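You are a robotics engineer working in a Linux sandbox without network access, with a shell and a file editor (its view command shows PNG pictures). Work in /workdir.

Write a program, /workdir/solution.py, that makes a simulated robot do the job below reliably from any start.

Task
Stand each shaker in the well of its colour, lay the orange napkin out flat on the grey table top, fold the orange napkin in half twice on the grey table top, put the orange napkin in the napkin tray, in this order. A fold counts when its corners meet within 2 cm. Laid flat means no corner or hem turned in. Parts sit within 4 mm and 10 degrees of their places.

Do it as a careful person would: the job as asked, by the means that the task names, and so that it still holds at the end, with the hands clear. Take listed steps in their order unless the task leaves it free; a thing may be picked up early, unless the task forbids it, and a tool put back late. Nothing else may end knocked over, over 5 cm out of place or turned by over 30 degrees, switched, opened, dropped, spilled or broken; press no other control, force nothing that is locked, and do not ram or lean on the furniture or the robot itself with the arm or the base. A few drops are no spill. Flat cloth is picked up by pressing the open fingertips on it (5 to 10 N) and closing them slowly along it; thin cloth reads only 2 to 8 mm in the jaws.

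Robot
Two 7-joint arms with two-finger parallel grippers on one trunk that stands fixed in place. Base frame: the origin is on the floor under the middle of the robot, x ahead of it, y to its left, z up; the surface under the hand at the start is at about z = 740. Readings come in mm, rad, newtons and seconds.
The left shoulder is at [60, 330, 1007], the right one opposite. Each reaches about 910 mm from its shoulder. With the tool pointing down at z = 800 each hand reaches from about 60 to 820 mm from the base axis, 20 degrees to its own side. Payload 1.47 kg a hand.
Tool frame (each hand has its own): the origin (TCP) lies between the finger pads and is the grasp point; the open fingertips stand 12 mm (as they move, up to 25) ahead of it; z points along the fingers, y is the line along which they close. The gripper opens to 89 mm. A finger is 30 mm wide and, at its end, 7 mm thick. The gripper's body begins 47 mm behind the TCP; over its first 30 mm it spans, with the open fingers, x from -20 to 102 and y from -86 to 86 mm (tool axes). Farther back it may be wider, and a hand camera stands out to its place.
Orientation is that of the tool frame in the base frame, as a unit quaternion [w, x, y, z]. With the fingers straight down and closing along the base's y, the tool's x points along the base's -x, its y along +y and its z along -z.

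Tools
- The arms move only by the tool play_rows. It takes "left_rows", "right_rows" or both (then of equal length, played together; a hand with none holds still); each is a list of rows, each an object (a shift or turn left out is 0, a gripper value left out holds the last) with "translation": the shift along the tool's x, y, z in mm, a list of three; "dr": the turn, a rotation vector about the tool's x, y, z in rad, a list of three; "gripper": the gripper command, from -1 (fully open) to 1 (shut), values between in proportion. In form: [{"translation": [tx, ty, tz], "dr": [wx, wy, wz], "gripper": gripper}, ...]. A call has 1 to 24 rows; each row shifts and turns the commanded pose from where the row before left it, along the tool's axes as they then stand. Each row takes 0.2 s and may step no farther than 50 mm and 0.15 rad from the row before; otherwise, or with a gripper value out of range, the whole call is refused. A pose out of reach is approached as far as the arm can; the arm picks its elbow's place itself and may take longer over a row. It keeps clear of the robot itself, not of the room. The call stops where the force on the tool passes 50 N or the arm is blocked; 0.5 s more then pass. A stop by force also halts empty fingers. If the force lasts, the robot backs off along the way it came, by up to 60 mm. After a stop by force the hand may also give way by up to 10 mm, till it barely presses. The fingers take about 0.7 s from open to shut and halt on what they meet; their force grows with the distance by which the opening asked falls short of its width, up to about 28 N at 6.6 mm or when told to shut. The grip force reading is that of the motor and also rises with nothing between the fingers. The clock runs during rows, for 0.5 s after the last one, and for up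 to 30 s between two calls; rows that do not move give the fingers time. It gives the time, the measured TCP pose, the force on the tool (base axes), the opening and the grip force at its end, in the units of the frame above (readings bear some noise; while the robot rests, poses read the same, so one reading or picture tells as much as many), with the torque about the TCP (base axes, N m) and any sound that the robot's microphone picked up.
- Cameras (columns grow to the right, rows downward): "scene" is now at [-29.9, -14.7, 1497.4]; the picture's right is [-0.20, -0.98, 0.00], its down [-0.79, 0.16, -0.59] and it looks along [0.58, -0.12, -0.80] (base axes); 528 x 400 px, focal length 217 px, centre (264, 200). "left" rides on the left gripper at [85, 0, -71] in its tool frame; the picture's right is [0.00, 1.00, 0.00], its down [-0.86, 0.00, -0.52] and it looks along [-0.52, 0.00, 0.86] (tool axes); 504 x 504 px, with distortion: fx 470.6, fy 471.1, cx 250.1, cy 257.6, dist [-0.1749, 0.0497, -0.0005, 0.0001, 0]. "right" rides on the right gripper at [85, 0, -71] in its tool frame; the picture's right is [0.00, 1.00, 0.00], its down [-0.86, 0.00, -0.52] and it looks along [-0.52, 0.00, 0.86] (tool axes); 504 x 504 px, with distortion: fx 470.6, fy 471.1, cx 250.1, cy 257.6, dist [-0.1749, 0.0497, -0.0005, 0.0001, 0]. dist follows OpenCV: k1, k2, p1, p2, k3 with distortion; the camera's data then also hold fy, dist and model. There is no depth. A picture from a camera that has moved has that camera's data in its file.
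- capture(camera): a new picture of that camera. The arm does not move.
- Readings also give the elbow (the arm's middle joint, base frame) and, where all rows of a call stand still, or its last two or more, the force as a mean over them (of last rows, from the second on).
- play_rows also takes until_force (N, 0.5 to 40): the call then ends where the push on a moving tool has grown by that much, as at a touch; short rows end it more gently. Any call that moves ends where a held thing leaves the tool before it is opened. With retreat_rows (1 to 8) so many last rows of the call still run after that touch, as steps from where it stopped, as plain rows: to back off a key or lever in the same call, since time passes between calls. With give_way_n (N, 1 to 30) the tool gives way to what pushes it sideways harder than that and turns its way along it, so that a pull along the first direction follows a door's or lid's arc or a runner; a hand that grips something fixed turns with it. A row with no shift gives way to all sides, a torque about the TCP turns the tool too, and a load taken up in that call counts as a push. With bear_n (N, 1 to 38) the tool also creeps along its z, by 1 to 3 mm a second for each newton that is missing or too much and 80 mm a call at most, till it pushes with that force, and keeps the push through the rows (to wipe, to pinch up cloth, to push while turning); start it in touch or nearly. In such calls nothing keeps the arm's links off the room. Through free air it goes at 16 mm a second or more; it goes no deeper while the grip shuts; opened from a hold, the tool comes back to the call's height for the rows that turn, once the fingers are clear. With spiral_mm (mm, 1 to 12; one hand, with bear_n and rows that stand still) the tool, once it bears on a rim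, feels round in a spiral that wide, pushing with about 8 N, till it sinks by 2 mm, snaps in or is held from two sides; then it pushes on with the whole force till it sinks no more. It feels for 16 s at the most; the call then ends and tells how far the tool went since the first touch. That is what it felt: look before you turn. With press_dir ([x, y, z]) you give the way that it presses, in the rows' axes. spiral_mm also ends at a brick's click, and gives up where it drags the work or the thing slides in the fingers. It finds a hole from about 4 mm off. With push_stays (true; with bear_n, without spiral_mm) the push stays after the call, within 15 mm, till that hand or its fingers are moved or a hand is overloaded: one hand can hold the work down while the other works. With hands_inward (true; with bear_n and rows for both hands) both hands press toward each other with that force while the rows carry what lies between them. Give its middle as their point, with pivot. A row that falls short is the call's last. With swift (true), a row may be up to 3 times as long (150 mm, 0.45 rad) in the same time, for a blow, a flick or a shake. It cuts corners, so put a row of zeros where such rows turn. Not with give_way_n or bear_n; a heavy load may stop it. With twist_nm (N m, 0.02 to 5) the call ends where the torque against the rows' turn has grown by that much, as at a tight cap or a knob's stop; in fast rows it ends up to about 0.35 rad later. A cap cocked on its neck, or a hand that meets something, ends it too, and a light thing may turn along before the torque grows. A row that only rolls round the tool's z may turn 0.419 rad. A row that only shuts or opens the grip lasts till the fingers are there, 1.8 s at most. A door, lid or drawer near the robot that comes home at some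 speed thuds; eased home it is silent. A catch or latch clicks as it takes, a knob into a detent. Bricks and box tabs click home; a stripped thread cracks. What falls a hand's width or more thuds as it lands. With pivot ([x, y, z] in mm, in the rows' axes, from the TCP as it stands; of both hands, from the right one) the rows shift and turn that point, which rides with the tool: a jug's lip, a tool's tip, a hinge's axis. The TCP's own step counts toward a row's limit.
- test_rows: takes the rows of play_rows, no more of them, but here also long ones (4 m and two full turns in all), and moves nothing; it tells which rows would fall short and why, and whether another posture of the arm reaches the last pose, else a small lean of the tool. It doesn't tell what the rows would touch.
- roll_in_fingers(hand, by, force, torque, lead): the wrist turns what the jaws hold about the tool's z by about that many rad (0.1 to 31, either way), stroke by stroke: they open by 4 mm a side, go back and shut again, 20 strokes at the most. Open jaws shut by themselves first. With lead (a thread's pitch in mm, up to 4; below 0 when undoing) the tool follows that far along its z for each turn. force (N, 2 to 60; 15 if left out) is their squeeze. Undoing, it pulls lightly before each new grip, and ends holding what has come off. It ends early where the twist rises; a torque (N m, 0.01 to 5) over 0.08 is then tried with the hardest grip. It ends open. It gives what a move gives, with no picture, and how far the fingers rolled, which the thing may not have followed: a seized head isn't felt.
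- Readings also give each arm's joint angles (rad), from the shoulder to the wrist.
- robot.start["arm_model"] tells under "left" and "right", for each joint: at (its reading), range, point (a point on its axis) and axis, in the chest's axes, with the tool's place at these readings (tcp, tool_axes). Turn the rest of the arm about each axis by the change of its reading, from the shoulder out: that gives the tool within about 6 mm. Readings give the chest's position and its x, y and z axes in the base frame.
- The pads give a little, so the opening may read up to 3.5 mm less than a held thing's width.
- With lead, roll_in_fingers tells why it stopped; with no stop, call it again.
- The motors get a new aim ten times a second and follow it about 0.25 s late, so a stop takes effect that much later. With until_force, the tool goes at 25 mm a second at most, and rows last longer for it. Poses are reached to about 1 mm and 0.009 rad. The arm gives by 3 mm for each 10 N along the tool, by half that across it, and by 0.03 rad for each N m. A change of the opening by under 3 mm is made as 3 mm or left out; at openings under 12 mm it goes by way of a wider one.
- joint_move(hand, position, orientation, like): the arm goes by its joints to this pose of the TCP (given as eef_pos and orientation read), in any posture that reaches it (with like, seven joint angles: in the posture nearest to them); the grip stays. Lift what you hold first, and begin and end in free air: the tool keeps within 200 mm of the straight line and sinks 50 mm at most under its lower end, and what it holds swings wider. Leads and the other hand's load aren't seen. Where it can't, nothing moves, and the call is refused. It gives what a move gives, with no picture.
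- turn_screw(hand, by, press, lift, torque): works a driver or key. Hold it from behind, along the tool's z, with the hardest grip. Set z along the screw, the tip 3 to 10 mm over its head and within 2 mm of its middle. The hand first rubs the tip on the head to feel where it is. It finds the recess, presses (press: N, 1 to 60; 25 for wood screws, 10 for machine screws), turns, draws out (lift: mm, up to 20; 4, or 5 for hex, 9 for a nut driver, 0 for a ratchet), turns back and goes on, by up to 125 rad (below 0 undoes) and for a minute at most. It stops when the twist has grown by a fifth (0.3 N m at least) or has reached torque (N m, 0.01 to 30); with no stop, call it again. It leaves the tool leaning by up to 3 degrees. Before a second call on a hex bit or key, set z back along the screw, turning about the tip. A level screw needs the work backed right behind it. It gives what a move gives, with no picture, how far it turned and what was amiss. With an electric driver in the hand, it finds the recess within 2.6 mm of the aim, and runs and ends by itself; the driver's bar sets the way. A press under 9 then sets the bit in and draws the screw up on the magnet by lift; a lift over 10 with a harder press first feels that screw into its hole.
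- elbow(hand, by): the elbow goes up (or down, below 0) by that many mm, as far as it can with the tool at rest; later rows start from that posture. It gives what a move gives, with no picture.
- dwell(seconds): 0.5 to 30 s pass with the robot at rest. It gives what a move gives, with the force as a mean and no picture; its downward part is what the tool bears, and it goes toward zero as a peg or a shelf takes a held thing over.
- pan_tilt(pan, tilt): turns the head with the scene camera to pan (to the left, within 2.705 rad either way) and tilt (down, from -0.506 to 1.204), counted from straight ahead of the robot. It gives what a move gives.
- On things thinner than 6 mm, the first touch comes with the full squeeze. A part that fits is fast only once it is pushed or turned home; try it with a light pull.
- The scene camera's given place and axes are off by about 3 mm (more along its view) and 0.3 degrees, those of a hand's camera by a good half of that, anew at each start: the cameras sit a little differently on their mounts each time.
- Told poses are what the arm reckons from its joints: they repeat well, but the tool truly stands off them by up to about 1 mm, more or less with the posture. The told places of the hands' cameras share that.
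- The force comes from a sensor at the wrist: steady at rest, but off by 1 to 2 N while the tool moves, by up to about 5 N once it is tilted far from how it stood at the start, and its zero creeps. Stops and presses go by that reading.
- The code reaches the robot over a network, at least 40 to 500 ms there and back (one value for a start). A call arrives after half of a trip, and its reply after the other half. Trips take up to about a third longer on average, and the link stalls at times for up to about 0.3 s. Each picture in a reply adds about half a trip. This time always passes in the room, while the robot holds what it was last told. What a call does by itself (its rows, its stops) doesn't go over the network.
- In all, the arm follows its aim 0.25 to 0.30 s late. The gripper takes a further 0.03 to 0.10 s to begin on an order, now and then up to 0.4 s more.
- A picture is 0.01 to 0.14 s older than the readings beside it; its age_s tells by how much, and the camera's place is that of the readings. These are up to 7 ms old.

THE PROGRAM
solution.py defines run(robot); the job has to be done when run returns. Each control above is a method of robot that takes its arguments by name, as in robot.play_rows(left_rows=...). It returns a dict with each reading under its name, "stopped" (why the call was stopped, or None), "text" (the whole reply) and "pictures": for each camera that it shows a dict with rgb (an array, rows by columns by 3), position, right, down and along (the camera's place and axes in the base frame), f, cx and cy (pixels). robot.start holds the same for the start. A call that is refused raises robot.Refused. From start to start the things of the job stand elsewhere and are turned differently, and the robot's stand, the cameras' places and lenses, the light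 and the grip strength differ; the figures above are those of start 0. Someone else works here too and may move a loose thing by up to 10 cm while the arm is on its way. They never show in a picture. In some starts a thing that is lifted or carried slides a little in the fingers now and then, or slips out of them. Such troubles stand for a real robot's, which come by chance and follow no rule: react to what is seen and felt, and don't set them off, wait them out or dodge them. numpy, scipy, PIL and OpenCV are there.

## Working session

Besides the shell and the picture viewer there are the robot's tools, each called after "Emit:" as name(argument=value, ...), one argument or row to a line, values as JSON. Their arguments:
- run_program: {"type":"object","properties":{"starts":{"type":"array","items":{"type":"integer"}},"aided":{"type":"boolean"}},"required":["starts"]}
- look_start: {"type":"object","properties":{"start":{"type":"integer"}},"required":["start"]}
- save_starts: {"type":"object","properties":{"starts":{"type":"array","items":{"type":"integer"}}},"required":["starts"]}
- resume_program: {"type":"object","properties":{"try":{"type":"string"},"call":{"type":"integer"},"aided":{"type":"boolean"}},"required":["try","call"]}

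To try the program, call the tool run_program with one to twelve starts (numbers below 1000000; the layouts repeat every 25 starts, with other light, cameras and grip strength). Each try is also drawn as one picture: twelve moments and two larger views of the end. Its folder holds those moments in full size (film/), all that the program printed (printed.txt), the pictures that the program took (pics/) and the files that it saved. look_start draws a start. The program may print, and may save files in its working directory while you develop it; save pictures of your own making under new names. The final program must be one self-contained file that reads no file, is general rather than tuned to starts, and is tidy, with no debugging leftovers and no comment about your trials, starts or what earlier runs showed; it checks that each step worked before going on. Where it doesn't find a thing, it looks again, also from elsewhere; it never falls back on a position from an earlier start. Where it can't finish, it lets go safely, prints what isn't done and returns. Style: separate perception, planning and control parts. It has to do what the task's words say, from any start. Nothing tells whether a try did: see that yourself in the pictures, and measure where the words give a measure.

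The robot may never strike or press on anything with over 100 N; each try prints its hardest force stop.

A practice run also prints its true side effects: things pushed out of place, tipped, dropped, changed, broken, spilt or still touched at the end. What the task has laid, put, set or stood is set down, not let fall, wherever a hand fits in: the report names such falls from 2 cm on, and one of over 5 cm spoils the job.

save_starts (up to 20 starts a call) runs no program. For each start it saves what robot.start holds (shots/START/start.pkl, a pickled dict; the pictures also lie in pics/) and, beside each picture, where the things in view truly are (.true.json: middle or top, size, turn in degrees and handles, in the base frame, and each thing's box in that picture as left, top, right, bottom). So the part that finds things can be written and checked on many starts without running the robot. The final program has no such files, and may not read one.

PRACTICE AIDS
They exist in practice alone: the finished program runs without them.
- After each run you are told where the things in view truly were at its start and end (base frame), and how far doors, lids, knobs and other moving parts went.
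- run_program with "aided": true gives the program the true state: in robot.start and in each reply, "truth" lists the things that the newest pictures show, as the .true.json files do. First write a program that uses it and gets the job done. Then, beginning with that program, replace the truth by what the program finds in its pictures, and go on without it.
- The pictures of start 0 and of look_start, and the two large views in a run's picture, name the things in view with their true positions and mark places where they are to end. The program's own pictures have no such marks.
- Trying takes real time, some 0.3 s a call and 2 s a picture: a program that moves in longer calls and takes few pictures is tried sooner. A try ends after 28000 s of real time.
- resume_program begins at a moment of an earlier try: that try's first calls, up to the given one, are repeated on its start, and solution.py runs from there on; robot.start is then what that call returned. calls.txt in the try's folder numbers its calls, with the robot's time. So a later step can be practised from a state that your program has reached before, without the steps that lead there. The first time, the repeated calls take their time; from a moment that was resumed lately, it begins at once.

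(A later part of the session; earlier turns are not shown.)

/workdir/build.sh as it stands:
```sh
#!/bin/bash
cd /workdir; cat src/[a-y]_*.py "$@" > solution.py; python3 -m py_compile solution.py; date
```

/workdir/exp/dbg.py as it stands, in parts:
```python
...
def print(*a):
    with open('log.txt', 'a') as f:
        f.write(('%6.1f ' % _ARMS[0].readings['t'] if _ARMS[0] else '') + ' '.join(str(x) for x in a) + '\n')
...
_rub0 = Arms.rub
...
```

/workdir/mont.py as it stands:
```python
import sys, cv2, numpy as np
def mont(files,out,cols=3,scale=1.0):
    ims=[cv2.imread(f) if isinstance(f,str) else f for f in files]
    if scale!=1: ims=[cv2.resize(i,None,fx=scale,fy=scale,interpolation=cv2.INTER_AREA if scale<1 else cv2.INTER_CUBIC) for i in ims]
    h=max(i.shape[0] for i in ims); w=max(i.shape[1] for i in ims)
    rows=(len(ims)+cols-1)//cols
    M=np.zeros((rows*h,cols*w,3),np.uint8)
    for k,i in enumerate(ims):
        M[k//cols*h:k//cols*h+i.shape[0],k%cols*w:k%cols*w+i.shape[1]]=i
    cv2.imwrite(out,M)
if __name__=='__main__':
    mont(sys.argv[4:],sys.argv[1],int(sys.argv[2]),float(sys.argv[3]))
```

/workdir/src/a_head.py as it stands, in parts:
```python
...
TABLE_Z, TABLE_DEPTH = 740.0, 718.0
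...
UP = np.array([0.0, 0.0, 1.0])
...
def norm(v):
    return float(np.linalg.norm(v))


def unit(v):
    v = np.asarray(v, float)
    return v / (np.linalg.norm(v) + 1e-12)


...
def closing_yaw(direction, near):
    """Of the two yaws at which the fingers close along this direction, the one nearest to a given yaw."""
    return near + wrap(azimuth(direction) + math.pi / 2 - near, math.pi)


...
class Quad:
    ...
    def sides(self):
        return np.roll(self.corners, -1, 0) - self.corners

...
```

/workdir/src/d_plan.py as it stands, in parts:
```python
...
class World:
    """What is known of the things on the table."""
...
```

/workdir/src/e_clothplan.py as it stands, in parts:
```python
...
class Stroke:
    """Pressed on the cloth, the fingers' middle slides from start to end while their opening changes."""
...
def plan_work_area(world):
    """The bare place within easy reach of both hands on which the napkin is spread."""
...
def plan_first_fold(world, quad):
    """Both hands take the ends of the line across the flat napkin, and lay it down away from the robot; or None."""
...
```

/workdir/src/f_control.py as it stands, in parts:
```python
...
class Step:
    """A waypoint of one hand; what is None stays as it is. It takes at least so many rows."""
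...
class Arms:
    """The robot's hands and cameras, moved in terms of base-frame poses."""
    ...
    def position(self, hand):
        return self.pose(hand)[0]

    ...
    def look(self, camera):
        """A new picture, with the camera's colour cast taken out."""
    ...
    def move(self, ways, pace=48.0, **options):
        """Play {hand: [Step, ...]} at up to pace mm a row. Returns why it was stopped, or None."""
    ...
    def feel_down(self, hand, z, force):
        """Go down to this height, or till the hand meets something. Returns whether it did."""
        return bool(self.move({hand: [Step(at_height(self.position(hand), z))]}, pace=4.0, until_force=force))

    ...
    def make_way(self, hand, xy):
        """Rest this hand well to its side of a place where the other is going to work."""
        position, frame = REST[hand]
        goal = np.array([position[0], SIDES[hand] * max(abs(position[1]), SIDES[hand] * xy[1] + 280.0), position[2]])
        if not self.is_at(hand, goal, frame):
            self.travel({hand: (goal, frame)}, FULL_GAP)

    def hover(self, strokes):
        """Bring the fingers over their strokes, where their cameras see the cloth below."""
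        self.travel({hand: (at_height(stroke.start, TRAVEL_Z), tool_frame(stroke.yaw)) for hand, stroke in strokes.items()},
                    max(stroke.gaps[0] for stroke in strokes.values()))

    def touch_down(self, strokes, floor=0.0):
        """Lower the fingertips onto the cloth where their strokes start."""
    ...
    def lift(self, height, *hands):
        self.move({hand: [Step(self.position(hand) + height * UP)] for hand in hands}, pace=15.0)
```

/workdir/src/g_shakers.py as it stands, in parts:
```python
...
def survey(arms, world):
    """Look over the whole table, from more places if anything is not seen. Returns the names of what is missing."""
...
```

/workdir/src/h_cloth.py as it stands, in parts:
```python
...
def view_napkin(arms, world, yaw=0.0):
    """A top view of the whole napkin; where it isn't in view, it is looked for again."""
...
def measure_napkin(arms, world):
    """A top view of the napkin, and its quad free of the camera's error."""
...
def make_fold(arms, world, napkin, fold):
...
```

```bash
cd /workdir; cat > lg2.sh <<'EOF'
#!/bin/bash
# very compact log view
sed -n "/${2:-plan_work_area}/,\$p" /workdir/runs/$1/log.txt | sed 's/array//g; s/, */,/g; s/  */ /g; s/(\[ */[/g; s/\])/]/g' | grep -v -E '= plan_(spread|first|second)|without_camera|c\.png|> take_corner|TRUTH|find_tray|= survey| carry ' | sed -E 's/ mid \[.*//; s/\(.([lr]).,\(([0-9.]+),([0-9.]+)\),\[[^]]*\],([0-9.]+),\[[^]]*\]\)/\1:\2>\3=\4/g' | cut -c1-170
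EOF
chmod +x lg2.sh; for s in 10 11; do echo == $s; ./lg2.sh 029_start$s; done
```

```text
== 10
 128.2 = plan_work_area Slab(centre=[418.,-108.],yaw=0.0,size=(273.0,273.0),top=740.0)
 133.7 n0133.png area 0.403 len [220.6 152.1 209.1 126.6] gaps [15.9 15.2 33. 6.6] rag 25.4 rum 6333
 133.7 > hang_and_lay call 94 []
 153.1 rub l:40.0>0.0=2.0
 165.0 rub r:40.0>0.0=0.0
 169.2 rub r:0.0>40.0=40.0
 178.1 rub r:48.0>0.0=11.3
 184.9 = pull_taut 199.0072151001587
 200.2 rub l:0.0>56.0=56.0 r:0.0>56.0=56.0
 204.6 n0204.png area 0.657 len [239. 217.3 230.1 198.3] gaps [16.6 15.8 0.9 1.3] rag 14.3 rum 1964
 204.6 > hang_and_lay call 124 []
 218.8 rub l:40.0>0.0=1.7
 231.6 rub r:40.0>0.0=2.0
 238.6 = pull_taut 207.06381681795693
 253.7 rub l:0.0>48.0=48.7 r:0.0>48.0=48.7
 259.3 n0259.png area 0.707 len [228.4 179.6 274.9 245. ] gaps [ 1.7 10.4 3.8 14.4] rag 16.4 rum 2491
 259.3 > draw_out call 148 []
 273.8 rub l:48.0>0.0=1.7
 285.2 > let_go call 157 []
 294.9 n0294.png area 0.504 len [167.3 368.2 132.5 255.1] gaps [19. 53.5 37.4 27.2] rag 27.7 rum 3930
 294.9 > hang_and_lay call 164 []
 307.0 rub r:40.0>0.0=2.3
 319.6 rub l:40.0>0.0=1.7
 325.8 = pull_taut 204.36381681795694
 341.0 rub l:0.0>48.0=48.4 r:0.0>48.0=48.7
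 346.0 n0346.png area 0.938 len [251.4 272. 272.8 265.6] gaps [ 9.3 3.1 15.2 14.5] rag 10.9 rum 193
 346.0 > hang_and_lay call 187 []
 359.0 rub l:48.0>0.0=2.0
 370.1 rub r:48.0>0.0=2.3
 376.5 = pull_taut 186.3756133823605
 392.1 rub l:0.0>56.0=56.0 r:0.0>56.0=56.3
 397.3 n0397.png area 0.909 len [265.6 266.3 248.1 262.6] gaps [16. 3.7 13.8 4.1] rag 13.6 rum 474
 397.3 > hang_and_lay call 210 []
 410.1 rub l:48.0>0.0=6.4
 421.6 rub r:48.0>0.0=2.3
 429.3 = pull_taut 195.65061338236052
 443.5 rub l:0.0>56.0=56.0 r:0.0>56.0=56.3
 447.9 n0447.png area 0.961 len [267.3 269. 264.5 270.4] gaps [ 9.9 2.1 15.4 1.2] rag 11.3 rum 0
 447.9 > smooth_corner call 234 []
 456.6 rub r:16.0>42.0=41.5
 457.7 > smooth_corner call 240 []
 470.0 rub l:16.0>44.77257022942294=45.5
 474.4 n0474.png area 0.960 len [269.9 266.2 262.2 269.8] gaps [5.6 2.9 4.4 0.8] rag 5.3 rum 29
 477.0 n0477.png area 0.958 len [270.1 266.1 261.6 269.1] gaps [5.2 2.7 4.5 1.2] rag 5.8 rum 8
 480.9 n0480.png area 0.961 len [270.3 265.7 262.3 270.6] gaps [5.9 3.2 4.4 0.7] rag 6.0 rum 11
 480.9 > make_fold call 253 []
 508.8 rub l:40.0>0.0=2.0 r:40.0>0.0=2.0
 526.7 n0526.png area 0.494 len [130.6 274.1 135. 274.2] gaps [4.4 0.9 0.5 1.2] rag 4.0 rum 14
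 529.6 n0529.png area 0.492 len [130. 273.9 134.7 273.1] gaps [4.3 1.6 0.3 1. ] rag 4.2 rum 7
 533.5 n0533.png area 0.493 len [130.1 274.7 134.6 273.9] gaps [4.3 0.4 0.8 1.5] rag 4.1 rum 23
 533.5 > make_fold call 271 []
 549.1 rub r:40.0>0.0=2.0
 568.3 n0568.png area 0.298 len [214.6 136.1 149.2 149.4] gaps [25.8 16.5 16.3 4.6] rag 13.5 rum 3446
 568.3 > draw_out call 286 []
 580.0 rub r:40.0>0.0=0.0
 583.9 rub r:0.0>40.0=40.0
 593.0 rub r:48.0>0.0=2.0
 607.7 > let_go call 301 []
 616.0 n0616.png area 0.356 len [168.1 390.6 131.1 166. ] gaps [ 6.3 31.2 18.3 11.4] rag 15.2 rum 2397
 616.0 > draw_out call 308 []
 631.6 rub r:40.0>0.0=2.9
 644.1 > let_go call 316 []
 652.6 n0652.png area 0.242 len [ 81.3 232. 103.1 179.6] gaps [21.8 1.4 20.4 14.2] rag 26.6 rum 3272
 652.6 > hang_and_lay call 323 []
 671.4 rub l:40.0>0.0=6.7
 684.2 rub r:40.0>0.0=2.0
 694.5 = pull_taut 236.01381681795692
 709.6 rub l:0.0>48.0=48.4 r:0.0>48.0=48.7
 714.1 n0714.png area 0.324 len [ 96. 277.6 100.5 255.3] gaps [ 9.2 20.3 14.7 1.7] rag 15.7 rum 2940
 714.1 > hang_and_lay call 350 []
 733.0 rub l:40.0>0.0=2.3
 744.8 rub r:40.0>0.0=2.0
 751.3 = pull_taut 197.83881681795694
 765.4 rub l:0.0>48.0=48.7 r:0.0>48.0=48.7
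 769.8 n0769.png area 0.893 len [232. 263.7 271.7 267.3] gaps [ 6.9 9.5 3.1 13.4] rag 11.0 rum 1002
 769.8 > hang_and_lay call 373 []
 782.6 rub l:48.0>0.0=0.0
 786.5 rub l:0.0>48.0=48.4
 795.4 rub l:56.0>0.0=2.0
 806.7 rub r:48.0>0.0=2.0
 814.6 = pull_taut 191.50454557049503
 828.9 rub l:0.0>64.0=64.7 r:0.0>64.0=64.1
 830.0 TROUBLE Traceback (most recent call last):
 File "solution.py",line 2095,in run
 do_napkin(arms,world)
 ~~~~~~~~~^^^^^^^^^^^^^
 File "solution.py",line 1988,in do_napkin
 raise Trouble("the napkin does not get folded and into the tray")
<run_path>.Trouble: the napkin does not get folded and into the tray

== 11
 142.0 = plan_work_area Slab(centre=[418.,-108.],yaw=0.0,size=(273.0,273.0),top=740.0)
 148.5 n0148.png area 0.368 len [207.8 168.9 214.7 94.8] gaps [11. 11.7 44. 1.9] rag 47.6 rum 6120
 148.5 > hang_and_lay call 95 []
 164.1 rub l:40.0>0.0=1.2
 168.4 rub l:0.0>40.0=39.9
 180.1 rub l:48.0>0.0=2.1
 186.2 SHORT ["right hand out of reach,approached as far as the arm can: row 2 (row 2: the arm would meet the robot's body; short by 30.0 mm and 0.017 rad)"]
 186.2 Trying again: the right hand does not get down to the cloth
 186.2 > let_go call 111 []
 197.2 n0197.png area 0.429 len [220.9 167.4 211.4 134. ] gaps [ 6.1 11.5 33.3 7.2] rag 36.4 rum 6592
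 197.2 > hang_and_lay call 118 []
 212.2 rub l:40.0>0.0=2.1
 218.2 SHORT ["right hand out of reach,approached as far as the arm can: row 1 (row 1: the arm would meet the robot's body; short by 10.0 mm and 0.0 rad)"]
 218.2 Trying again: the right hand does not get down to the cloth
 218.2 > let_go call 128 []
 229.0 n0229.png area 0.460 len [234.4 175.1 209.3 141.4] gaps [ 9.5 7.6 29.8 12.9] rag 36.9 rum 6191
 229.0 > draw_out call 135 []
 240.9 rub r:40.0>0.0=1.5
 255.7 > let_go call 144 []
 264.6 n0264.png area 0.342 len [ 86.2 335.7 105.9 273.3] gaps [19.3 29.2 23.1 19.6] rag 27.8 rum 4141
 264.6 > hang_and_lay call 151 []
 284.2 rub l:40.0>0.0=2.1
 302.0 rub r:40.0>0.0=8.7
 311.1 = pull_taut 219.18881681795693
 326.4 rub l:0.0>48.0=48.0 r:0.0>48.0=48.3
 330.9 n0330.png area 0.602 cut len [186.6 282.3 304.8 235.8] gaps [ 0.3 37.5 0.7 41.5] rag 26.5 rum 2709
 332.8 n0332.png area 0.596 len [185.8 278.7 304.2 233.8] gaps [ 0.2 36.7 0.5 41.1] rag 25.6 rum 2748
 332.8 > hang_and_lay call 178 []
 350.3 rub r:40.0>0.0=2.1
 363.1 rub l:40.0>0.0=1.5
 369.7 = pull_taut 210.81381681795693
 385.2 rub l:0.0>48.0=48.9 r:0.0>48.0=48.9
 390.7 n0390.png area 0.950 len [272.2 273.7 259.1 260.2] gaps [ 5.8 2.9 3.6 11. ] rag 8.3 rum 38
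 390.7 > smooth_corner call 201 []
 400.2 rub r:16.0>42.0=42.3
 401.3 > smooth_corner call 207 []
 411.5 rub r:16.0>42.0=42.0
 415.4 n0415.png area 0.974 len [266. 267.9 270.1 268.8] gaps [1.4 2.9 0.7 2.2] rag 5.2 rum 0
 418.4 n0418.png area 0.972 len [266.3 267.7 269.5 268.7] gaps [1.9 3.1 1.4 2.6] rag 4.9 rum 1
 422.5 n0422.png area 0.975 len [267.2 268.6 269.8 268.2] gaps [1.7 2.4 1.5 3.1] rag 5.3 rum 0
 422.5 > make_fold call 219 []
 449.1 rub l:40.0>0.0=2.1 r:40.0>0.0=2.4
 468.0 n0468.png area 0.502 len [129.9 270.5 138.5 282.6] gaps [3.9 0.9 2.4 9.6] rag 8.2 rum 274
 470.9 n0470.png area 0.499 len [129.6 270.1 138. 282.3] gaps [ 4.1 0.5 2.4 10.1] rag 8.1 rum 319
 475.0 n0475.png area 0.501 len [129.7 270.4 138.4 282.3] gaps [3.9 1.7 2.5 9.2] rag 7.4 rum 226
 475.0 > make_fold call 237 []
 487.1 rub r:40.0>0.0=2.1
 507.5 n0507.png area 0.278 len [184.4 129.8 147.2 159.6] gaps [22.2 9.5 12.5 2.6] rag 25.2 rum 2386
 507.5 > draw_out call 252 []
 519.4 rub r:40.0>0.0=2.1
 532.5 > let_go call 260 []
 541.7 n0541.png area 0.328 len [166.8 156.6 285. 117.2] gaps [34.1 1.9 32.2 2.6] rag 33.8 rum 1897
 541.7 > draw_out call 267 []
 552.6 rub r:40.0>0.0=0.0
 557.8 rub r:0.0>40.0=40.5
 568.3 rub r:48.0>0.0=2.4
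 582.2 > let_go call 281 []
 593.7 n0593.png area 0.350 len [ 80.6 197. 182.8 314.7] gaps [19.1 3.4 3.2 56.1] rag 33.6 rum 5801
 593.7 > hang_and_lay call 288 []
 608.6 rub l:40.0>0.0=0.0
 618.4 rub l:0.0>40.0=39.9
 628.5 rub l:48.0>0.0=2.1
 646.2 rub r:40.0>0.0=7.5
 652.8 = pull_taut 196.2322151001587
 667.3 rub l:0.0>56.0=56.4 r:0.0>56.0=56.4
 672.3 n0672.png area 0.726 len [249. 238.5 206.9 258.3] gaps [15. 44.5 19.4 2.7] rag 32.3 rum 6557
 672.3 > hang_and_lay call 317 []
 686.0 rub l:48.0>0.0=2.1
 698.3 rub r:48.0>0.0=8.1
 705.6 = pull_taut 190.0506133823605
 722.3 rub l:0.0>56.0=56.4 r:0.0>56.0=56.4
 727.7 n0727.png area 0.972 len [271.1 264.2 268.6 272.6] gaps [4.6 6.4 5.5 8.1] rag 7.6 rum 6
 727.7 > smooth_corner call 340 []
 737.4 rub r:16.0>42.0=42.0
 738.5 > smooth_corner call 346 []
 752.1 rub l:16.0>42.0=42.0
 754.0 > smooth_corner call 353 []
 768.7 rub r:16.0>42.0=42.3
 772.5 n0772.png area 0.973 len [272.2 264.8 267.5 271.5] gaps [5.2 5.8 0.6 6.4] rag 7.1 rum 0
 772.5 > smooth_corner call 362 []
 782.9 rub r:16.0>42.0=42.3
 784.0 > smooth_corner call 368 []
 794.2 rub r:16.0>42.0=42.3
 795.3 > smooth_corner call 374 []
 804.9 rub r:16.0>42.0=42.3
 806.0 TROUBLE Traceback (most recent call last):
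 File "solution.py",line 2095,in run
 do_napkin(arms,world)
 ~~~~~~~~~^^^^^^^^^^^^^
 File "solution.py",line 1988,in do_napkin
 raise Trouble("the napkin does not get folded and into the tray")
<run_path>.Trouble: the napkin does not get folded and into the tray
```

```bash
cd /workdir; for s in 13 18; do echo == $s; ./lg2.sh 029_start$s; done
```

```text
== 13
 130.7 = plan_work_area Slab(centre=[386.,-100.],yaw=0.0,size=(273.0,273.0),top=740.0)
 136.2 n0136.png area 0.391 len [215.7 169.5 183.2 128.7] gaps [13.8 17.5 31.7 13.6] rag 20.7 rum 5751
 136.2 > hang_and_lay call 94 []
 151.2 rub l:40.0>0.0=1.6
 157.2 SHORT ["right hand out of reach,approached as far as the arm can: row 1 (row 1: the arm would meet the robot's body; short by 9.0 mm and 0.017 rad)"]
 157.2 Trying again: the right hand does not get down to the cloth
 157.2 > let_go call 104 []
 167.2 n0167.png area 0.430 len [223.2 177.7 197.5 131.9] gaps [12.5 18.9 30.3 9.3] rag 23.1 rum 5664
 167.2 > hang_and_lay call 111 []
 182.2 rub l:40.0>0.0=1.6
 187.9 SHORT ["right hand out of reach,approached as far as the arm can: row 1 (row 1: the arm would meet the robot's body; short by 39.0 mm and 0.052 rad)"]
 187.9 Trying again: the right hand does not get down to the cloth
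 187.9 > let_go call 121 []
 197.8 n0197.png area 0.452 len [234.1 177.1 196.7 142.8] gaps [14.8 16.5 29.2 12. ] rag 20.7 rum 5442
 197.8 > hang_and_lay call 128 []
 218.8 rub l:40.0>0.0=6.2
 223.0 SHORT ["right hand out of reach,approached as far as the arm can: row 8 (row 8: the arm would meet the robot's body; short by 13.0 mm and 0.035 rad)"]
 231.6 SHORT ['right hand out of reach,approached as far as the arm can: row 2 (row 2: joint 2,4 at its end (1 is at the shoulder); short by 10.0 mm and 0.017 rad)']
 231.6 Trying again: the right hand does not get down to the cloth
 231.6 > let_go call 141 []
 241.9 n0241.png area 0.469 len [255.7 193.2 199.2 129.3] gaps [19.8 15.7 32.4 5.9] rag 23.1 rum 6561
 241.9 > hang_and_lay call 148 []
 257.9 rub l:40.0>0.0=2.0
 259.7 SHORT ['left hand out of reach,approached as far as the arm can: row 3 (row 3: the arm would meet the other arm; short by 3.0 mm and 0.122 rad)']
 259.7 Trying again: the left hand has fallen short with the napkin: None
 259.7 > let_go call 155 []
 270.9 n0270.png area 0.482 len [251. 225. 206.9 115.9] gaps [ 0.6 31.3 23.6 17.5] rag 22.3 rum 5978
 270.9 > hang_and_lay call 162 []
 290.2 rub l:40.0>0.0=5.1
 292.0 SHORT ['left hand out of reach,approached as far as the arm can: row 3 (row 3: the arm would meet the other arm; short by 1.0 mm and 0.052 rad)']
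 292.0 Trying again: the left hand has fallen short with the napkin: None
 292.0 > let_go call 169 []
 303.0 n0303.png area 0.473 len [234.7 229.5 215.7 122. ] gaps [ 0.7 28.6 23.6 19.5] rag 26.9 rum 5029
 303.0 > hang_and_lay call 176 []
 317.9 rub l:40.0>0.0=2.3
 330.0 rub r:40.0>0.0=1.6
 338.5 = pull_taut 214.16381681795693
 353.6 rub l:0.0>48.0=48.4 r:0.0>48.0=48.4
 358.7 n0358.png area 0.946 len [268.6 270.6 258.8 265.3] gaps [6.1 0.4 8.1 9.6] rag 7.0 rum 123
 358.7 > smooth_corner call 201 []
 368.8 rub r:16.0>42.0=42.1
 369.9 > smooth_corner call 207 []
 382.3 rub l:16.0>42.0=42.1
 383.4 > smooth_corner call 214 []
 396.3 rub r:16.0>42.0=42.1
 400.0 n0400.png area 0.968 len [267.8 266.9 267.3 269.4] gaps [0.3 1.5 6.9 1.8] rag 7.4 rum 7
 400.0 > smooth_corner call 223 []
 412.4 rub l:16.0>42.0=42.1
 416.8 n0416.png area 0.965 len [268.1 264.7 266.8 270.4] gaps [0.3 1.2 3.2 2.6] rag 5.3 rum 19
 419.6 n0419.png area 0.965 len [267.9 264.8 267. 270.2] gaps [0.1 1.8 3.3 2.3] rag 5.3 rum 38
 423.6 n0423.png area 0.965 len [268.3 265. 266.7 270. ] gaps [0.4 1.2 3.5 2.2] rag 5.0 rum 30
 423.6 > make_fold call 236 []
 443.5 rub l:40.0>0.0=2.0 r:40.0>0.0=2.0
 464.0 n0464.png area 0.502 len [135.6 271.6 135.4 276.3] gaps [4.8 1.3 2.3 1.7] rag 4.2 rum 0
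 467.6 n0467.png area 0.503 len [135.5 271.8 135.8 276.1] gaps [4.9 1.7 2.6 2. ] rag 4.3 rum 0
 471.6 n0471.png area 0.502 len [135.3 271.4 135.6 276.6] gaps [5.1 1.7 2.4 2.1] rag 4.3 rum 0
 471.6 > make_fold call 254 []
 482.3 rub r:40.0>0.0=2.0
 502.2 n0502.png area 0.289 len [218.3 143.9 141.4 148.1] gaps [46.2 23.3 11.4 1.9] rag 21.5 rum 1834
 502.2 > draw_out call 269 []
 514.4 rub r:40.0>0.0=0.0
 519.9 rub r:0.0>40.0=39.8
 528.8 rub r:48.0>0.0=0.0
 534.5 rub r:0.0>48.0=47.6
 543.9 rub r:56.0>0.0=0.0
 550.0 rub r:0.0>56.0=56.6
 550.0 Trying again: the right hand gets no hold on the napkin's corner
 550.0 > let_go call 287 []
 558.5 n0558.png area 0.296 len [216.3 143.8 128.2 173.1] gaps [55.4 20.9 12.4 8.1] rag 24.2 rum 2618
 558.5 > draw_out call 293 []
 570.2 rub r:40.0>0.0=0.0
 575.3 rub r:0.0>40.0=39.8
 584.5 rub r:48.0>0.0=2.0
 597.3 > let_go call 307 []
 606.8 n0606.png area 0.307 len [144. 195.2 193.6 104.4] gaps [15.8 8. 41.3 10. ] rag 18.7 rum 4528
 606.8 > hang_and_lay call 314 []
 623.8 rub l:40.0>0.0=0.0
 627.8 rub l:0.0>40.0=40.6
 638.3 rub l:48.0>0.0=2.0
 642.8 Trying again: the napkin's corner is not where it lay
 642.8 > let_go call 329 []
 653.1 n0653.png area 0.286 len [138.4 156.1 182.1 123.3] gaps [10.7 4.5 15.7 4. ] rag 13.5 rum 2867
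 653.1 > hang_and_lay call 336 []
 668.5 rub l:40.0>0.0=0.0
 672.6 rub l:0.0>40.0=40.2
 682.2 rub l:48.0>0.0=2.0
 686.7 Trying again: the napkin's corner is not where it lay
 686.7 > let_go call 351 []
 693.9 TROUBLE Traceback (most recent call last):
 File "solution.py",line 2095,in run
 do_napkin(arms,world)
 ~~~~~~~~~^^^^^^^^^^^^^
 File "solution.py",line 1988,in do_napkin
 raise Trouble("the napkin does not get folded and into the tray")
<run_path>.Trouble: the napkin does not get folded and into the tray

== 18
 343.5 = plan_work_area Slab(centre=[490.,100.],yaw=0.0,size=(273.0,273.0),top=740.0)
 348.5 n0348.png area 0.405 len [235.6 148.3 215.8 118.5] gaps [17.4 16.1 32.8 5.3] rag 46.4 rum 7024
 348.5 > hang_and_lay call 216 []
 362.8 rub l:40.0>0.0=0.0
 366.8 rub l:0.0>40.0=39.6
 381.4 rub l:48.0>0.0=0.0
 385.4 rub l:0.0>48.0=47.6
 395.3 rub l:56.0>0.0=2.0
 408.8 rub r:40.0>0.0=2.0
 419.4 = pull_taut 210.41114728829322
 434.8 rub l:0.0>64.0=64.4 r:0.0>64.0=64.8
 439.9 n0439.png area 0.965 len [263.7 272. 264.2 269. ] gaps [1.2 2.9 1.4 4.7] rag 4.8 rum 0
 442.7 n0442.png area 0.967 len [264.1 272.6 263.9 269.5] gaps [1.7 3.1 1.8 4.4] rag 4.1 rum 0
 446.6 n0446.png area 0.965 len [263.3 272.3 264.5 269. ] gaps [1.8 3. 1.1 4.9] rag 4.8 rum 0
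 446.6 > make_fold call 258 []
 465.3 rub l:40.0>0.0=3.6 r:40.0>0.0=2.0
 484.3 n0484.png area 0.493 len [133.8 275.9 132.6 269.5] gaps [1.9 0.9 3.2 1. ] rag 2.0 rum 0
 487.0 n0487.png area 0.493 len [133.9 276.8 133.1 268.7] gaps [1.7 1.1 3.4 0.8] rag 2.6 rum 0
 490.9 n0490.png area 0.493 len [133.9 276.3 132.7 269.4] gaps [1.7 1.5 3. 1.3] rag 2.2 rum 0
 490.9 > make_fold call 276 []
 505.7 rub r:40.0>0.0=2.0
 525.1 n0525.png area 0.324 len [158.9 150.9 183.6 249.2] gaps [ 2.8 33.2 5.5 51.3] rag 18.9 rum 700
 525.1 > draw_out call 292 []
 541.6 rub r:40.0>0.0=4.4
 554.9 > let_go call 301 []
 564.9 n0564.png area 0.298 len [136.9 110.1 261.6 151.2] gaps [ 9.9 8.2 13.9 18.7] rag 12.4 rum 1433
 564.9 > hang_and_lay call 308 []
 576.2 rub l:40.0>0.0=2.0
 593.3 rub r:40.0>0.0=3.6
 602.7 = pull_taut 217.38881681795692
 618.2 rub l:0.0>48.0=47.9 r:0.0>48.0=47.9
 624.1 n0624.png area 0.979 len [270.1 264.2 269.3 275.3] gaps [8.4 7.8 3.3 0.7] rag 7.2 rum 10
 624.1 > smooth_corner call 332 []
 633.0 rub l:16.0>42.0=42.0
 634.1 > smooth_corner call 338 []
 648.0 rub r:16.0>42.0=42.3
 652.6 n0652.png area 0.979 len [267.5 264.7 271.8 272.4] gaps [0.7 3.2 4. 0.8] rag 5.4 rum 0
 655.5 n0655.png area 0.978 len [267. 264.7 271.4 272.8] gaps [1.1 2.9 3.5 0.8] rag 5.4 rum 0
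 660.2 n0660.png area 0.977 len [266.6 264.2 271.9 272.7] gaps [1.5 3.2 3.6 1.1] rag 5.3 rum 0
 660.2 > make_fold call 351 []
 673.4 rub l:40.0>0.0=2.0 r:40.0>0.0=2.0
 692.1 n0692.png area 0.498 len [136.4 270.8 134.1 272.7] gaps [1.3 1.1 1.3 2. ] rag 2.2 rum 0
 694.8 n0694.png area 0.499 len [136.4 270.7 134. 273.7] gaps [0.6 1.4 1.4 2.4] rag 2.5 rum 0
 698.7 n0698.png area 0.498 len [136. 271.3 134.2 272. ] gaps [0.7 1.8 2. 2.4] rag 2.2 rum 0
 698.7 > make_fold call 369 []
 713.6 rub r:40.0>0.0=2.0
 733.9 n0733.png area 0.352 len [188.9 152.4 193.7 236.4] gaps [22.8 35.2 7.2 44. ] rag 29.5 rum 793
 733.9 > draw_out call 385 []
 746.2 rub r:40.0>0.0=0.0
 750.2 rub r:0.0>40.0=40.0
 760.4 rub r:48.0>0.0=1.5
 772.9 > let_go call 400 []
 783.8 n0783.png area 0.422 len [176.8 225.1 154.2 267.3] gaps [27. 9.2 39.8 10.4] rag 23.3 rum 2247
 783.8 > draw_out call 407 []
 798.9 rub l:40.0>0.0=3.6
 810.2 > let_go call 415 []
 821.1 n0821.png area 0.353 len [139.8 266.1 130.4 269.7] gaps [39.4 8.5 44.3 21. ] rag 26.8 rum 2328
 821.1 > hang_and_lay call 422 []
 840.2 rub r:40.0>0.0=2.4
 856.3 rub l:40.0>0.0=2.7
 858.8 STOPPED stopped in row 8 (right hand): the held thing left the tool; the commanded pose is now the measured one
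 858.8 Trying again: the napkin has slipped from the right hand
 858.8 > let_go call 435 []
 883.5 n0883.png area 0.387 len [155.9 245. 114.3 257.5] gaps [13.3 13.9 14.6 10.1] rag 26.8 rum 4545
 883.5 > hang_and_lay call 446 []
 897.9 rub r:40.0>0.0=10.4
 910.7 rub l:40.0>0.0=0.9
 914.5 rub l:0.0>40.0=40.5
 928.2 rub l:48.0>0.0=4.4
 934.5 STOPPED stopped in row 4 (right hand): the held thing left the tool; the commanded pose is now the measured one
 934.5 = pull_taut 205.5822151001587
 937.8 Trying again: the napkin has slipped from the right hand
 937.8 > let_go call 468 []
 961.6 n0961.png area 0.371 len [119. 229.3 123.5 274.9] gaps [16.4 21.3 15.7 27.4] rag 22.0 rum 2294
 961.6 > hang_and_lay call 479 []
 976.7 rub r:40.0>0.0=2.0
 990.4 rub l:40.0>0.0=2.4
 996.5 STOPPED stopped in row 4 (right hand): the held thing left the tool; the commanded pose is now the measured one
 996.5 = pull_taut 216.18881681795693
 999.1 Trying again: the napkin has slipped from the right hand
 999.1 > let_go call 495 []
1022.1 n1022.png area 0.377 len [164.7 203.8 129.1 211. ] gaps [23.7 23.2 14.9 24.4] rag 17.6 rum 3683
1022.1 > draw_out call 506 []
1033.9 rub l:40.0>0.0=2.0
1045.0 > let_go call 514 []
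1050.8 TROUBLE Traceback (most recent call last):
 File "solution.py",line 2095,in run
 do_napkin(arms,world)
 ~~~~~~~~~^^^^^^^^^^^^^
 File "solution.py",line 1988,in do_napkin
 raise Trouble("the napkin does not get folded and into the tray")
<run_path>.Trouble: the napkin does not get folded and into the tray
```

```bash
cd /workdir; for r in 020 021 022 023 024 025; do for d in runs/${r}_*; do echo == $d; f=$d/log.txt; [ -f $f ] || f=$d/printed.txt; grep -E -A4 "rub \('.', \((4[4-9]|[5-9][0-9]).*0\.0\)" $f | grep -E -B1 "rubbed" | sed 's/array//g; s/, */,/g; s/  */ /g' | cut -c1-190; done; done; cat exp/e11.py exp/e10.py; ls exp
```

```text
== runs/020_start2
== runs/021_start2
== runs/022_start2
== runs/023_start2
== runs/024_start1
== runs/024_start3
== runs/024_start5
== runs/024_start6
== runs/025_start1
 398.1 rub ('l',(44.0,0.0),([372.4,34.2,766.5]),6.4,([ 0.7,-0.4,7.7])) ('r',(44.0,0.0),([ 358.9,-201.2,765.8]),2.0,([-2. ,-0.2,9.9]))
 398.1 TRUTH rubbed [[498,43,741],[265,57,745],[247,-214,741],[473,-228,741]] 0.85 756.0 sides [233,272,226,272] diag 359 353
--
 432.9 rub ('r',(46.0,0.0),([385.3,-71.2,766.8]),5.2,([ 0.4,-1.9,7.9]))
 432.9 TRUTH rubbed [[326,47,741],[353,44,746],[315,-189,743],[314,-192,741]] 0.42 770.0 sides [28,236,4,239] diag 236 239
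== runs/025_start3
 326.3 rub ('l',(44.0,0.0),([397.9,23.3,766. ]),2.0,([-1.2,0.6,8.3])) ('r',(44.0,0.0),([ 397.8,-212.7,766. ]),2.0,([-0.3,0.1,7.9]))
 326.3 TRUTH rubbed [[279,42,741],[285,-233,741],[502,-242,741],[511,29,759]] 0.84 759.0 sides [275,217,272,233] diag 361 346
--
 358.6 rub ('r',(46.0,0.0),([ 408. ,-109.8,766.6]),2.9,([0.2,0. ,7.9]))
 358.6 TRUTH rubbed [[333,5,742],[344,-207,742],[345,-227,741],[333,5,741]] 0.42 775.0 sides [212,20,232,1] diag 232 212
== runs/025_start5
 354.6 rub ('l',(44.0,0.0),([410.3,6.1,766.3]),6.4,([ 0.6,-1.3,7.4])) ('r',(44.0,0.0),([ 431.1,-227.3,766.3]),5.6,([-1.4,0.6,8.8]))
 354.6 TRUTH rubbed [[294,15,741],[326,-256,741],[553,-247,741],[531,28,741]] 0.85 756.0 sides [273,227,276,237] diag 368 350
--
 390.2 rub ('r',(46.0,0.0),([ 423.5,-122. ,766.3]),5.2,([ 0.4,-1.1,7.9]))
 390.2 TRUTH rubbed [[348,5,741],[378,-236,742],[383,-252,741],[363,9,741]] 0.43 774.0 sides [243,17,262,16] diag 259 245
== runs/025_start6
 414.6 rub ('l',(44.0,0.0),([388.8,48. ,766.7]),1.9,([ 0.8,-0.8,8.5])) ('r',(44.0,0.0),([ 367. ,-186.7,766.2]),4.4,([ 0.9,-0.2,6.9]))
 414.6 TRUTH rubbed [[274,78,747],[252,-196,741],[488,-220,741],[507,53,743]] 0.86 757.0 sides [275,237,274,234] diag 367 356
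--
 450.2 rub ('r',(46.0,0.0),([ 385.6,-106.3,766.3]),5.5,([-0.4,0.7,7.7]))
 450.2 TRUTH rubbed [[321,18,750],[325,-225,742],[323,-225,741],[326,17,741]] 0.44 763.0 sides [243,2,242,10] diag 243 242
def run(robot):
    arms = Arms(robot)
    R = math.radians
    a, b = np.array([309., -161]), np.array([441., -172])
    yaw = azimuth(b - a)
    fw = -left_of(unit(b - a))
    gap = 42.0
    C = a + 70 * unit(b - a) - (gap / 2 - 6) * fw
    pinch3(arms, {'right': (C, yaw)}, gap=gap)
    arms.look('right'); tr(arms, 'pinched')
    way = [(C, 10, yaw), (np.array([372., -270]), 14, 0)]
    for k in range(1, 5):
        t = k * math.pi / 8
        way.append((np.array([372 + 90 - 90 * math.cos(t), -270 - 100 * math.sin(t)]), 14 + 10 * k, t))
    play(arms, [{'right': tipstep(p, h, tool_frame(y))} for p, h, y in way], 16)
    arms.look('right'); tr(arms, 'before')
    play(arms, [{'right': tipstep((x, -370), h, tool_frame(R(90)))} for x, h in ((530, 50), (590, 35), (632, 16), (636, 9))], 16)
    st(arms, 'laid')
    arms.look('right'); tr(arms, 'laid')
    arms.move({'right': [Step(gap=20), Step(gap=48), Step(rows=2)]})
    arms.look('right'); tr(arms, 'opened')
    arms.move({'right': [Step(arms.position('right') + 60 * UP)]}, pace=12)
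    view(arms, 'right', (590, -370), 'v1.png', 1100)
def run(robot):
    arms = Arms(robot)
    R = math.radians
    S, F = np.array([306., -76.5]), np.array([436., -74.5])
    yaw = azimuth(F - S)
    fw = -left_of(unit(F - S))
    C = S + 60 * unit(F - S) - 5 * fw
    pinch3(arms, {'right': (C, yaw)}, gap=46.0)
    arms.look('right'); tr(arms, 'pinched')
    def at(s, h, roll=0.0):
        return {'right': tipstep(C + s * fw, h, lean(tool_frame(yaw), fw, roll))}
    arms.travel({'left': (np.array([370., 230, 850]), turn_matrix([0,0,-math.pi/2]) @ tool_frame(0, R(95)))}) if False else None
    play(arms, [at(0, 135), at(-70, 135)], 20)
    arms.look('scene'); arms.look('right'); tr(arms, 'lifted')
    play(arms, [at(-50, 112), at(-20, 98), at(70, 22, 0.3), at(85, 10, 0.45)], 16)
    st(arms, 'laid')
    arms.look('right'); tr(arms, 'laid')
    arms.move({'right': [Step(gap=18), Step(rows=2)]})
    play(arms, [at(115, 25, 0.45), at(125, 60, 0.45)], 10)
    arms.look('right'); tr(arms, 'opened')
    view(arms, 'right', (380, -90), 'v1.png', 1100)
cl.py
dbg.py
e1.py
e10.py
e11.py
e12.py
e13.py
e2.py
e3.py
e4.py
e5.py
e6.py
e7.py
e8.py
e9.py
r1.py
```

```bash
cd /workdir; python3 mont.py m0.png 5 0.9 runs/029_start10/n0533.png runs/029_start11/n0475.png runs/029_start13/n0471.png runs/029_start18/n0490.png runs/029_start18/n0698.png runs/029_start10/n0568.png runs/029_start11/n0507.png runs/029_start13/n0502.png runs/029_start18/n0525.png runs/029_start18/n0733.png; grep -h -E "rubbed|carried" runs/029_start13/log.txt | cut -c1-200
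```

```text
 443.5    TRUTH rubbed [[276, 80, 741], [268, -194, 743], [501, -212, 743], [508, 58, 742]] 0.84 759.0 sides [274, 234, 270, 233] diag 369 348
 482.3    TRUTH rubbed [[324, 24, 741], [332, -219, 744], [334, -231, 741], [326, 20, 741]] 0.44 761.0 sides [243, 13, 251, 4] diag 255 239
 487.8    TRUTH carried [[242, -303, 757], [196, -318, 754], [190, -395, 734], [307, -349, 741]] 0.15 891.0 sides [48, 80, 126, 81] diag 108 116
 492.8    TRUTH carried [[320, -299, 741], [321, -296, 743], [243, -372, 741], [355, -376, 741]] 0.3 787.0 sides [4, 109, 112, 85] diag 106 87
```

View /workdir/m0.png

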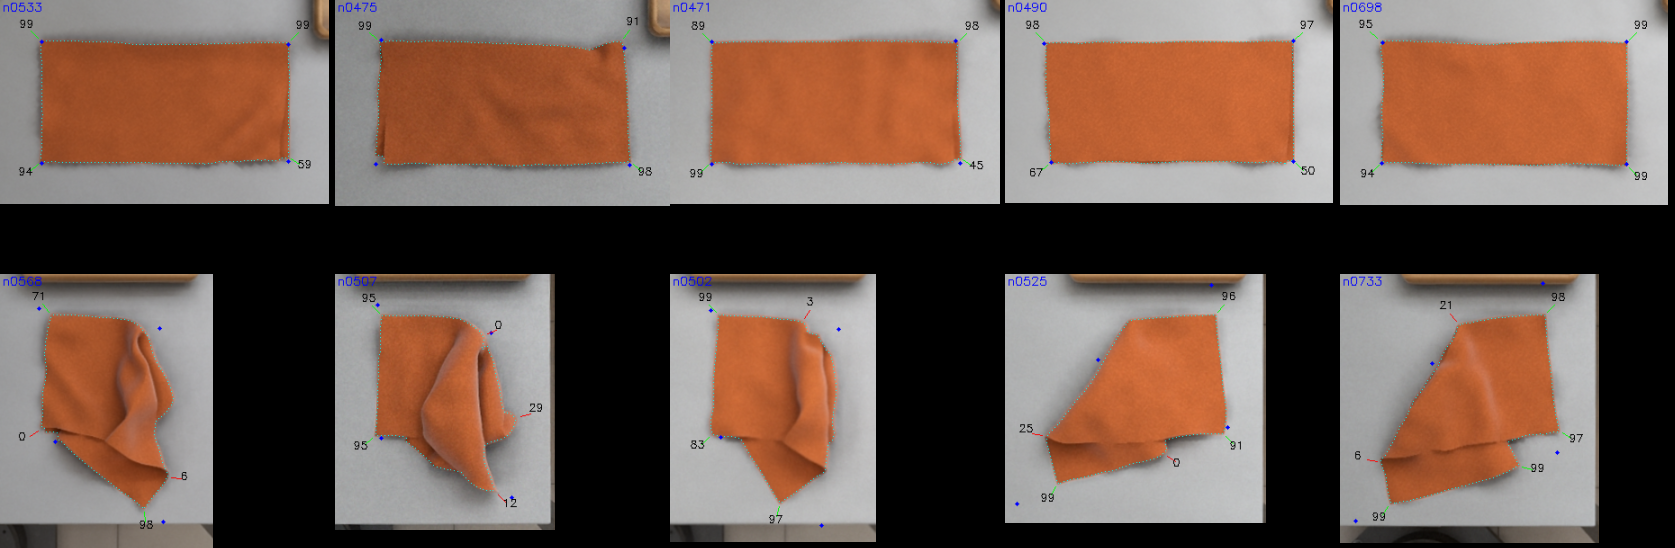

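```bash
cd /workdir; cat exp/e12.py | head -30; cat > exp/e14.py <<'EOF'
SPY = False
def quiet_truth(arms):
    for t in arms.readings.get('truth') or []:
        if t['name'] == 'orange napkin':
            c = np.array(t['own_corners'])
            s = [norm(c[k] - c[k - 1]) for k in range(4)]
            L = sorted([(c[k][2] + c[k-1][2], k) for k in range(4) if s[k] > 150])
            return [(k, int(round(s[k]))) for _, k in sorted(L, key=lambda e: e[1])], t.get('top_z')
def trial(arms, point, yaw, stages, hand='right'):
    out = []
    for i, (gap, force, endgap) in enumerate(stages):
        s = {hand: Stroke(point, point, yaw, (gap, endgap))}
        if i == 0: arms.hover(s); arms.look(hand); out.append(quiet_truth(arms))
        else:
            arms.move({hand: [Step(gap=14.0)]}); arms.lift(10, hand)
        arms.touch_down(s); _rub0(arms, s, force)
        arms.look(hand); out.append((arms.gap(hand), quiet_truth(arms)))
    arms.lift(45, hand); arms.look(hand); out.append(arms.gap(hand))
    arms.move({hand: [Step(arms.position(hand) - 40 * UP)]}, pace=15); arms.feel_down(hand, TABLE_Z + 10, 3.0)
    _rub0(arms, {hand: Stroke(point, point, yaw, (0.0, stages[-1][0] + 12))}, 6.0)
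    arms.lift(30, hand)
    print('TRIAL', stages, out)
def setup(robot):
    arms, world = Arms(robot), World()
    survey(arms, world); world.work_area = plan_work_area(world)
    return arms, world
def run(robot):
    arms, world = setup(robot)
    napkin, quad = measure_napkin(arms, world)
    make_fold(arms, world, napkin, plan_first_fold(world, quad))
    napkin, quad = measure_napkin(arms, world)
    print('CALL', arms.calls)
    longest = np.argmax(quad.lengths); along = unit(quad.sides[longest] - quad.sides[longest - 2])
    yaw = closing_yaw(along, 0.0)
    arms.make_way('left', quad.centre)
    for k, stages in ((0, [(52, 8, 0)]), (4, [(46, 8, 0)]), (-4, [(40, 8, 0), (62, 8, 0)]), (2, [(46, 13, 0)]), (-2, [(78, 8, 0)])):
        trial(arms, quad.centre + 19.5 * k * along, yaw, stages)
    view_napkin(arms, world)
EOF
./build.sh exp/dbg.py exp/e14.py; nproc
```

```text
SPY = False
def tq(arms, h):
    return float(np.array(arms.readings[h + '_wrist_torque']) @ arms.pose(h)[1][:, 0])
def pinch_trial(arms, world, f, gap, step, force):
    nap = view_napkin(arms, world)
    c0 = tr(arms, 'pre')
    quad = nap.quad.facing(-heading(0.0))
    a, b, c, d = quad.corners
    ends = {"left": a + f * (d - a), "right": b + f * (c - b)}
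    across = unit(ends["left"] - ends["right"])
    P = {h: pinch_at(e - SIDES[h] * 17 * across, azimuth(SIDES[h] * across), gap) for h, e in ends.items()}
    arms.hover(P)
    t0 = {h: tq(arms, h) for h in HANDS}
    arms.touch_down(P)
    arms.move({h: [Step(rows=6)] for h in HANDS}, bear_n=force)
    t1 = {h: tq(arms, h) - t0[h] for h in HANDS}
    f1 = {h: arms.force(h)[2] for h in HANDS}
    count = math.ceil(gap / step)
    arms.move({h: [*(Step(arms.position(h) + 0.02 * k * UP, gap=gap * (1 - k / count)) for k in range(1, count + 1)), Step(rows=4)] for h in HANDS}, bear_n=force)
    g1 = {h: arms.gap(h) for h in HANDS}
    pics = []
    for h in HANDS:
        p = arms.look(h); pics.append(p.rgb[230:400, 170:330])
    c1 = tr(arms, 'post')
    cv2.imwrite('p%04d.png' % arms.readings['t'], (np.clip(np.hstack(pics), 0, 1) * 255).astype(np.uint8)[..., ::-1])
    arms.lift(30.0, *HANDS)
    g2 = {h: arms.gap(h) for h in HANDS}
    ahead = -left_of(across)
    moved = None if c0 is None or c1 is None else [(int((p[:2] - quad.centre) @ across > 0), int((q - p)[:2] @ ahead)) for p, q in zip(c0, c1)]
    print('RESULT', 'f', f, 'gap', gap, 'step', step, 'F', force, *[(h[0], round(t1[h], 3), f1[h], g1[h], g2[h]) for h in HANDS], moved)
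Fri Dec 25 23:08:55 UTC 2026
2
```

Emit:
resume_program(
  try="014_start2",
  call=140,
  aided=true,
)

```text
start 2: the program ran to its end; ended at 485 s after 93 calls; force stops 0; side effects: none; picture: runs/030_start2/film.png
truly, at the start (base frame, mm): cruet stand middle [673.0, -102.0, 751.0], turned -91.0 degrees; paprika shaker middle [475.0, 7.0, 772.0], turned -10.0 degrees; garlic shaker middle [466.0, -67.0, 772.0], turned 72.0 degrees; parsley shaker middle [473.0, -139.0, 772.0], turned -88.0 degrees; pepper shaker middle [772.0, -175.0, 772.0], turned 21.0 degrees; sea salt shaker middle [578.0, -206.0, 772.0], turned -91.0 degrees; orange napkin middle [344.0, -351.0, 756.0], its own corners [[287.0, -282.0, 742.0], [277.0, -430.0, 743.0], [402.0, -436.0, 741.0], [391.0, -257.0, 741.0]], 36% lying open; grey table top top [580.0, 175.0, 740.0], turned 90.0 degrees; napkin tray top [590.0, -370.0, 745.0], turned -90.0 degrees; napkin tray middle [590.0, -370.0, 752.0], turned -90.0 degrees; teal t-shirt middle [491.0, 310.0, 742.0], its own corners (two of the hem, then the upper outer ends) [[259.0, 144.0, 742.0], [259.0, 477.0, 742.0], [606.0, 563.0, 743.0], [606.0, 58.0, 743.0]], the middle of its top edge [694.0, 310.0, 742.0], 100% lying open
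truly, at the end (base frame, mm): cruet stand middle [673.0, -102.0, 751.0], turned -91.0 degrees; paprika shaker middle [675.0, 10.0, 780.0], turned 11.0 degrees; garlic shaker middle [674.0, -47.0, 780.0], turned 94.0 degrees; orange napkin middle [431.0, -126.0, 744.0], its own corners [[341.0, -21.0, 741.0], [379.0, -248.0, 749.0], [375.0, -256.0, 741.0], [357.0, -11.0, 741.0]], 46% lying open; grey table top top [580.0, 175.0, 740.0], turned 90.0 degrees; napkin tray top [590.0, -370.0, 745.0], turned -90.0 degrees; teal t-shirt middle [491.0, 310.0, 742.0], its own corners (two of the hem, then the upper outer ends) [[259.0, 144.0, 742.0], [259.0, 477.0, 742.0], [606.0, 563.0, 743.0], [606.0, 58.0, 743.0]], the middle of its top edge [694.0, 310.0, 742.0], 100% lying open
```

```bash
cd /workdir; d=$(ls -d runs/* | tail -1); echo $d; grep -E "TRIAL|area|CALL|rub" $d/log.txt | sed -E 's/ mid \[.*//' | cut -c1-260; ls $d/pics | grep png | tr '\n' ' '
```

```text
runs/030_start2
 262.9 = plan_work_area Slab(centre=array([ 410., -108.]), yaw=0.0, size=(273.0, 273.0), top=740.0)
 270.3    n0270.png area 0.981  len [272.7 273.9 263.  269.5] gaps [6.6 2.2 1.2 2.8] rag 4.5 rum 0
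 274.9    n0274.png area 0.980  len [273.2 273.4 262.6 269.5] gaps [7.1 1.9 0.5 3.1] rag 4.9 rum 0
 296.0    rub ('l', (40.0, 0.0), array([387.1,  40.7, 765.8]), 2.0, array([-0.2, -0.8,  6.6])) ('r', (40.0, 0.0), array([ 393.2, -193.6,  766. ]), 2.0, array([-1.2,  0.5,  6.9]))
 313.2    n0313.png area 0.502  len [136.8 275.9 134.3 271.7] gaps [7.  0.3 0.5 0.3] rag 5.6 rum 0
 318.6    n0318.png area 0.501  len [136.5 275.9 133.8 271.6] gaps [6.6 0.5 0.2 0.2] rag 5.7 rum 0
 318.6 CALL 25
 350.5 TRIAL [(52, 8, 0)] [([(1, 269), (3, 273)], 754.0), (6.8, ([(1, 245), (3, 255)], 783.0)), 2.4]
 378.1 TRIAL [(46, 8, 0)] [([(1, 269), (3, 274)], 766.0), (4.8, ([(1, 263), (3, 264)], 772.0)), 2.4]
 422.1 TRIAL [(40, 8, 0), (62, 8, 0)] [([(1, 261), (3, 270)], 762.0), (4.8, ([(1, 235), (3, 242)], 786.0)), (2.8, ([(1, 205), (3, 218)], 776.0)), 2.8]
 449.7 TRIAL [(46, 13, 0)] [([(1, 235), (3, 244)], 768.0), (5.6, ([(1, 210), (3, 218)], 770.0)), 2.4]
 482.1 TRIAL [(78, 8, 0)] [([(1, 218), (3, 223)], 772.0), (7.6, ([], 786.0)), 3.6]
 484.8    n0484.png area 0.457  len [137.  266.2 131.3 246.4] gaps [ 3.4 10.8  3.9  6.4] rag 13.3 rum 672
178_right.png 180_scene.png 182_left.png 183_right.png 185_left.png 186_right.png 189_right.png 191_right.png 193_left.png 204_right.png 207_right.png 209_right.png 214_right.png 216_right.png 222_right.png 227_right.png 229_right.png 236_right.png 240_right.png 247_right.png 249_right.png 256_right.png 260_right.png 262_right.png 269_right.png 274_right.png 276_right.png 282_right.png 
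```

```bash
cd /workdir/runs/030_start2/pics; python3 - <<'EOF'
import cv2,numpy as np
ims=[cv2.imread(f'{n}_right.png')[110:430,90:410] for n in (214,216,227,229,236,240,247,249,260,262,274,276)]
for im,n in zip(ims,(214,216,227,229,236,240,247,249,260,262,274,276)): cv2.putText(im,str(n),(3,15),0,.5,(255,0,0),1)
cv2.imwrite('/workdir/m0.png',np.vstack([np.hstack(ims[i:i+4]) for i in (0,4,8)]))
EOF
cat ../calls.txt | sed -n '209,230p' | cut -c1-150
```

```text
209 424.6 s capture
210 426.5 s play_rows
211 428.4 s play_rows
212 438.5 s play_rows
213 438.9 s capture
214 440.5 s play_rows
215 440.9 s capture
216 442.6 s play_rows
217 443.9 s play_rows
218 448.4 s play_rows
219 449.7 s play_rows
220 451.6 s play_rows
221 452.0 s capture
222 453.9 s play_rows
223 456.1 s play_rows
224 467.6 s play_rows
225 468.0 s capture
226 469.7 s play_rows
227 470.1 s capture
228 471.8 s play_rows
229 473.0 s play_rows
230 480.8 s play_rows
```

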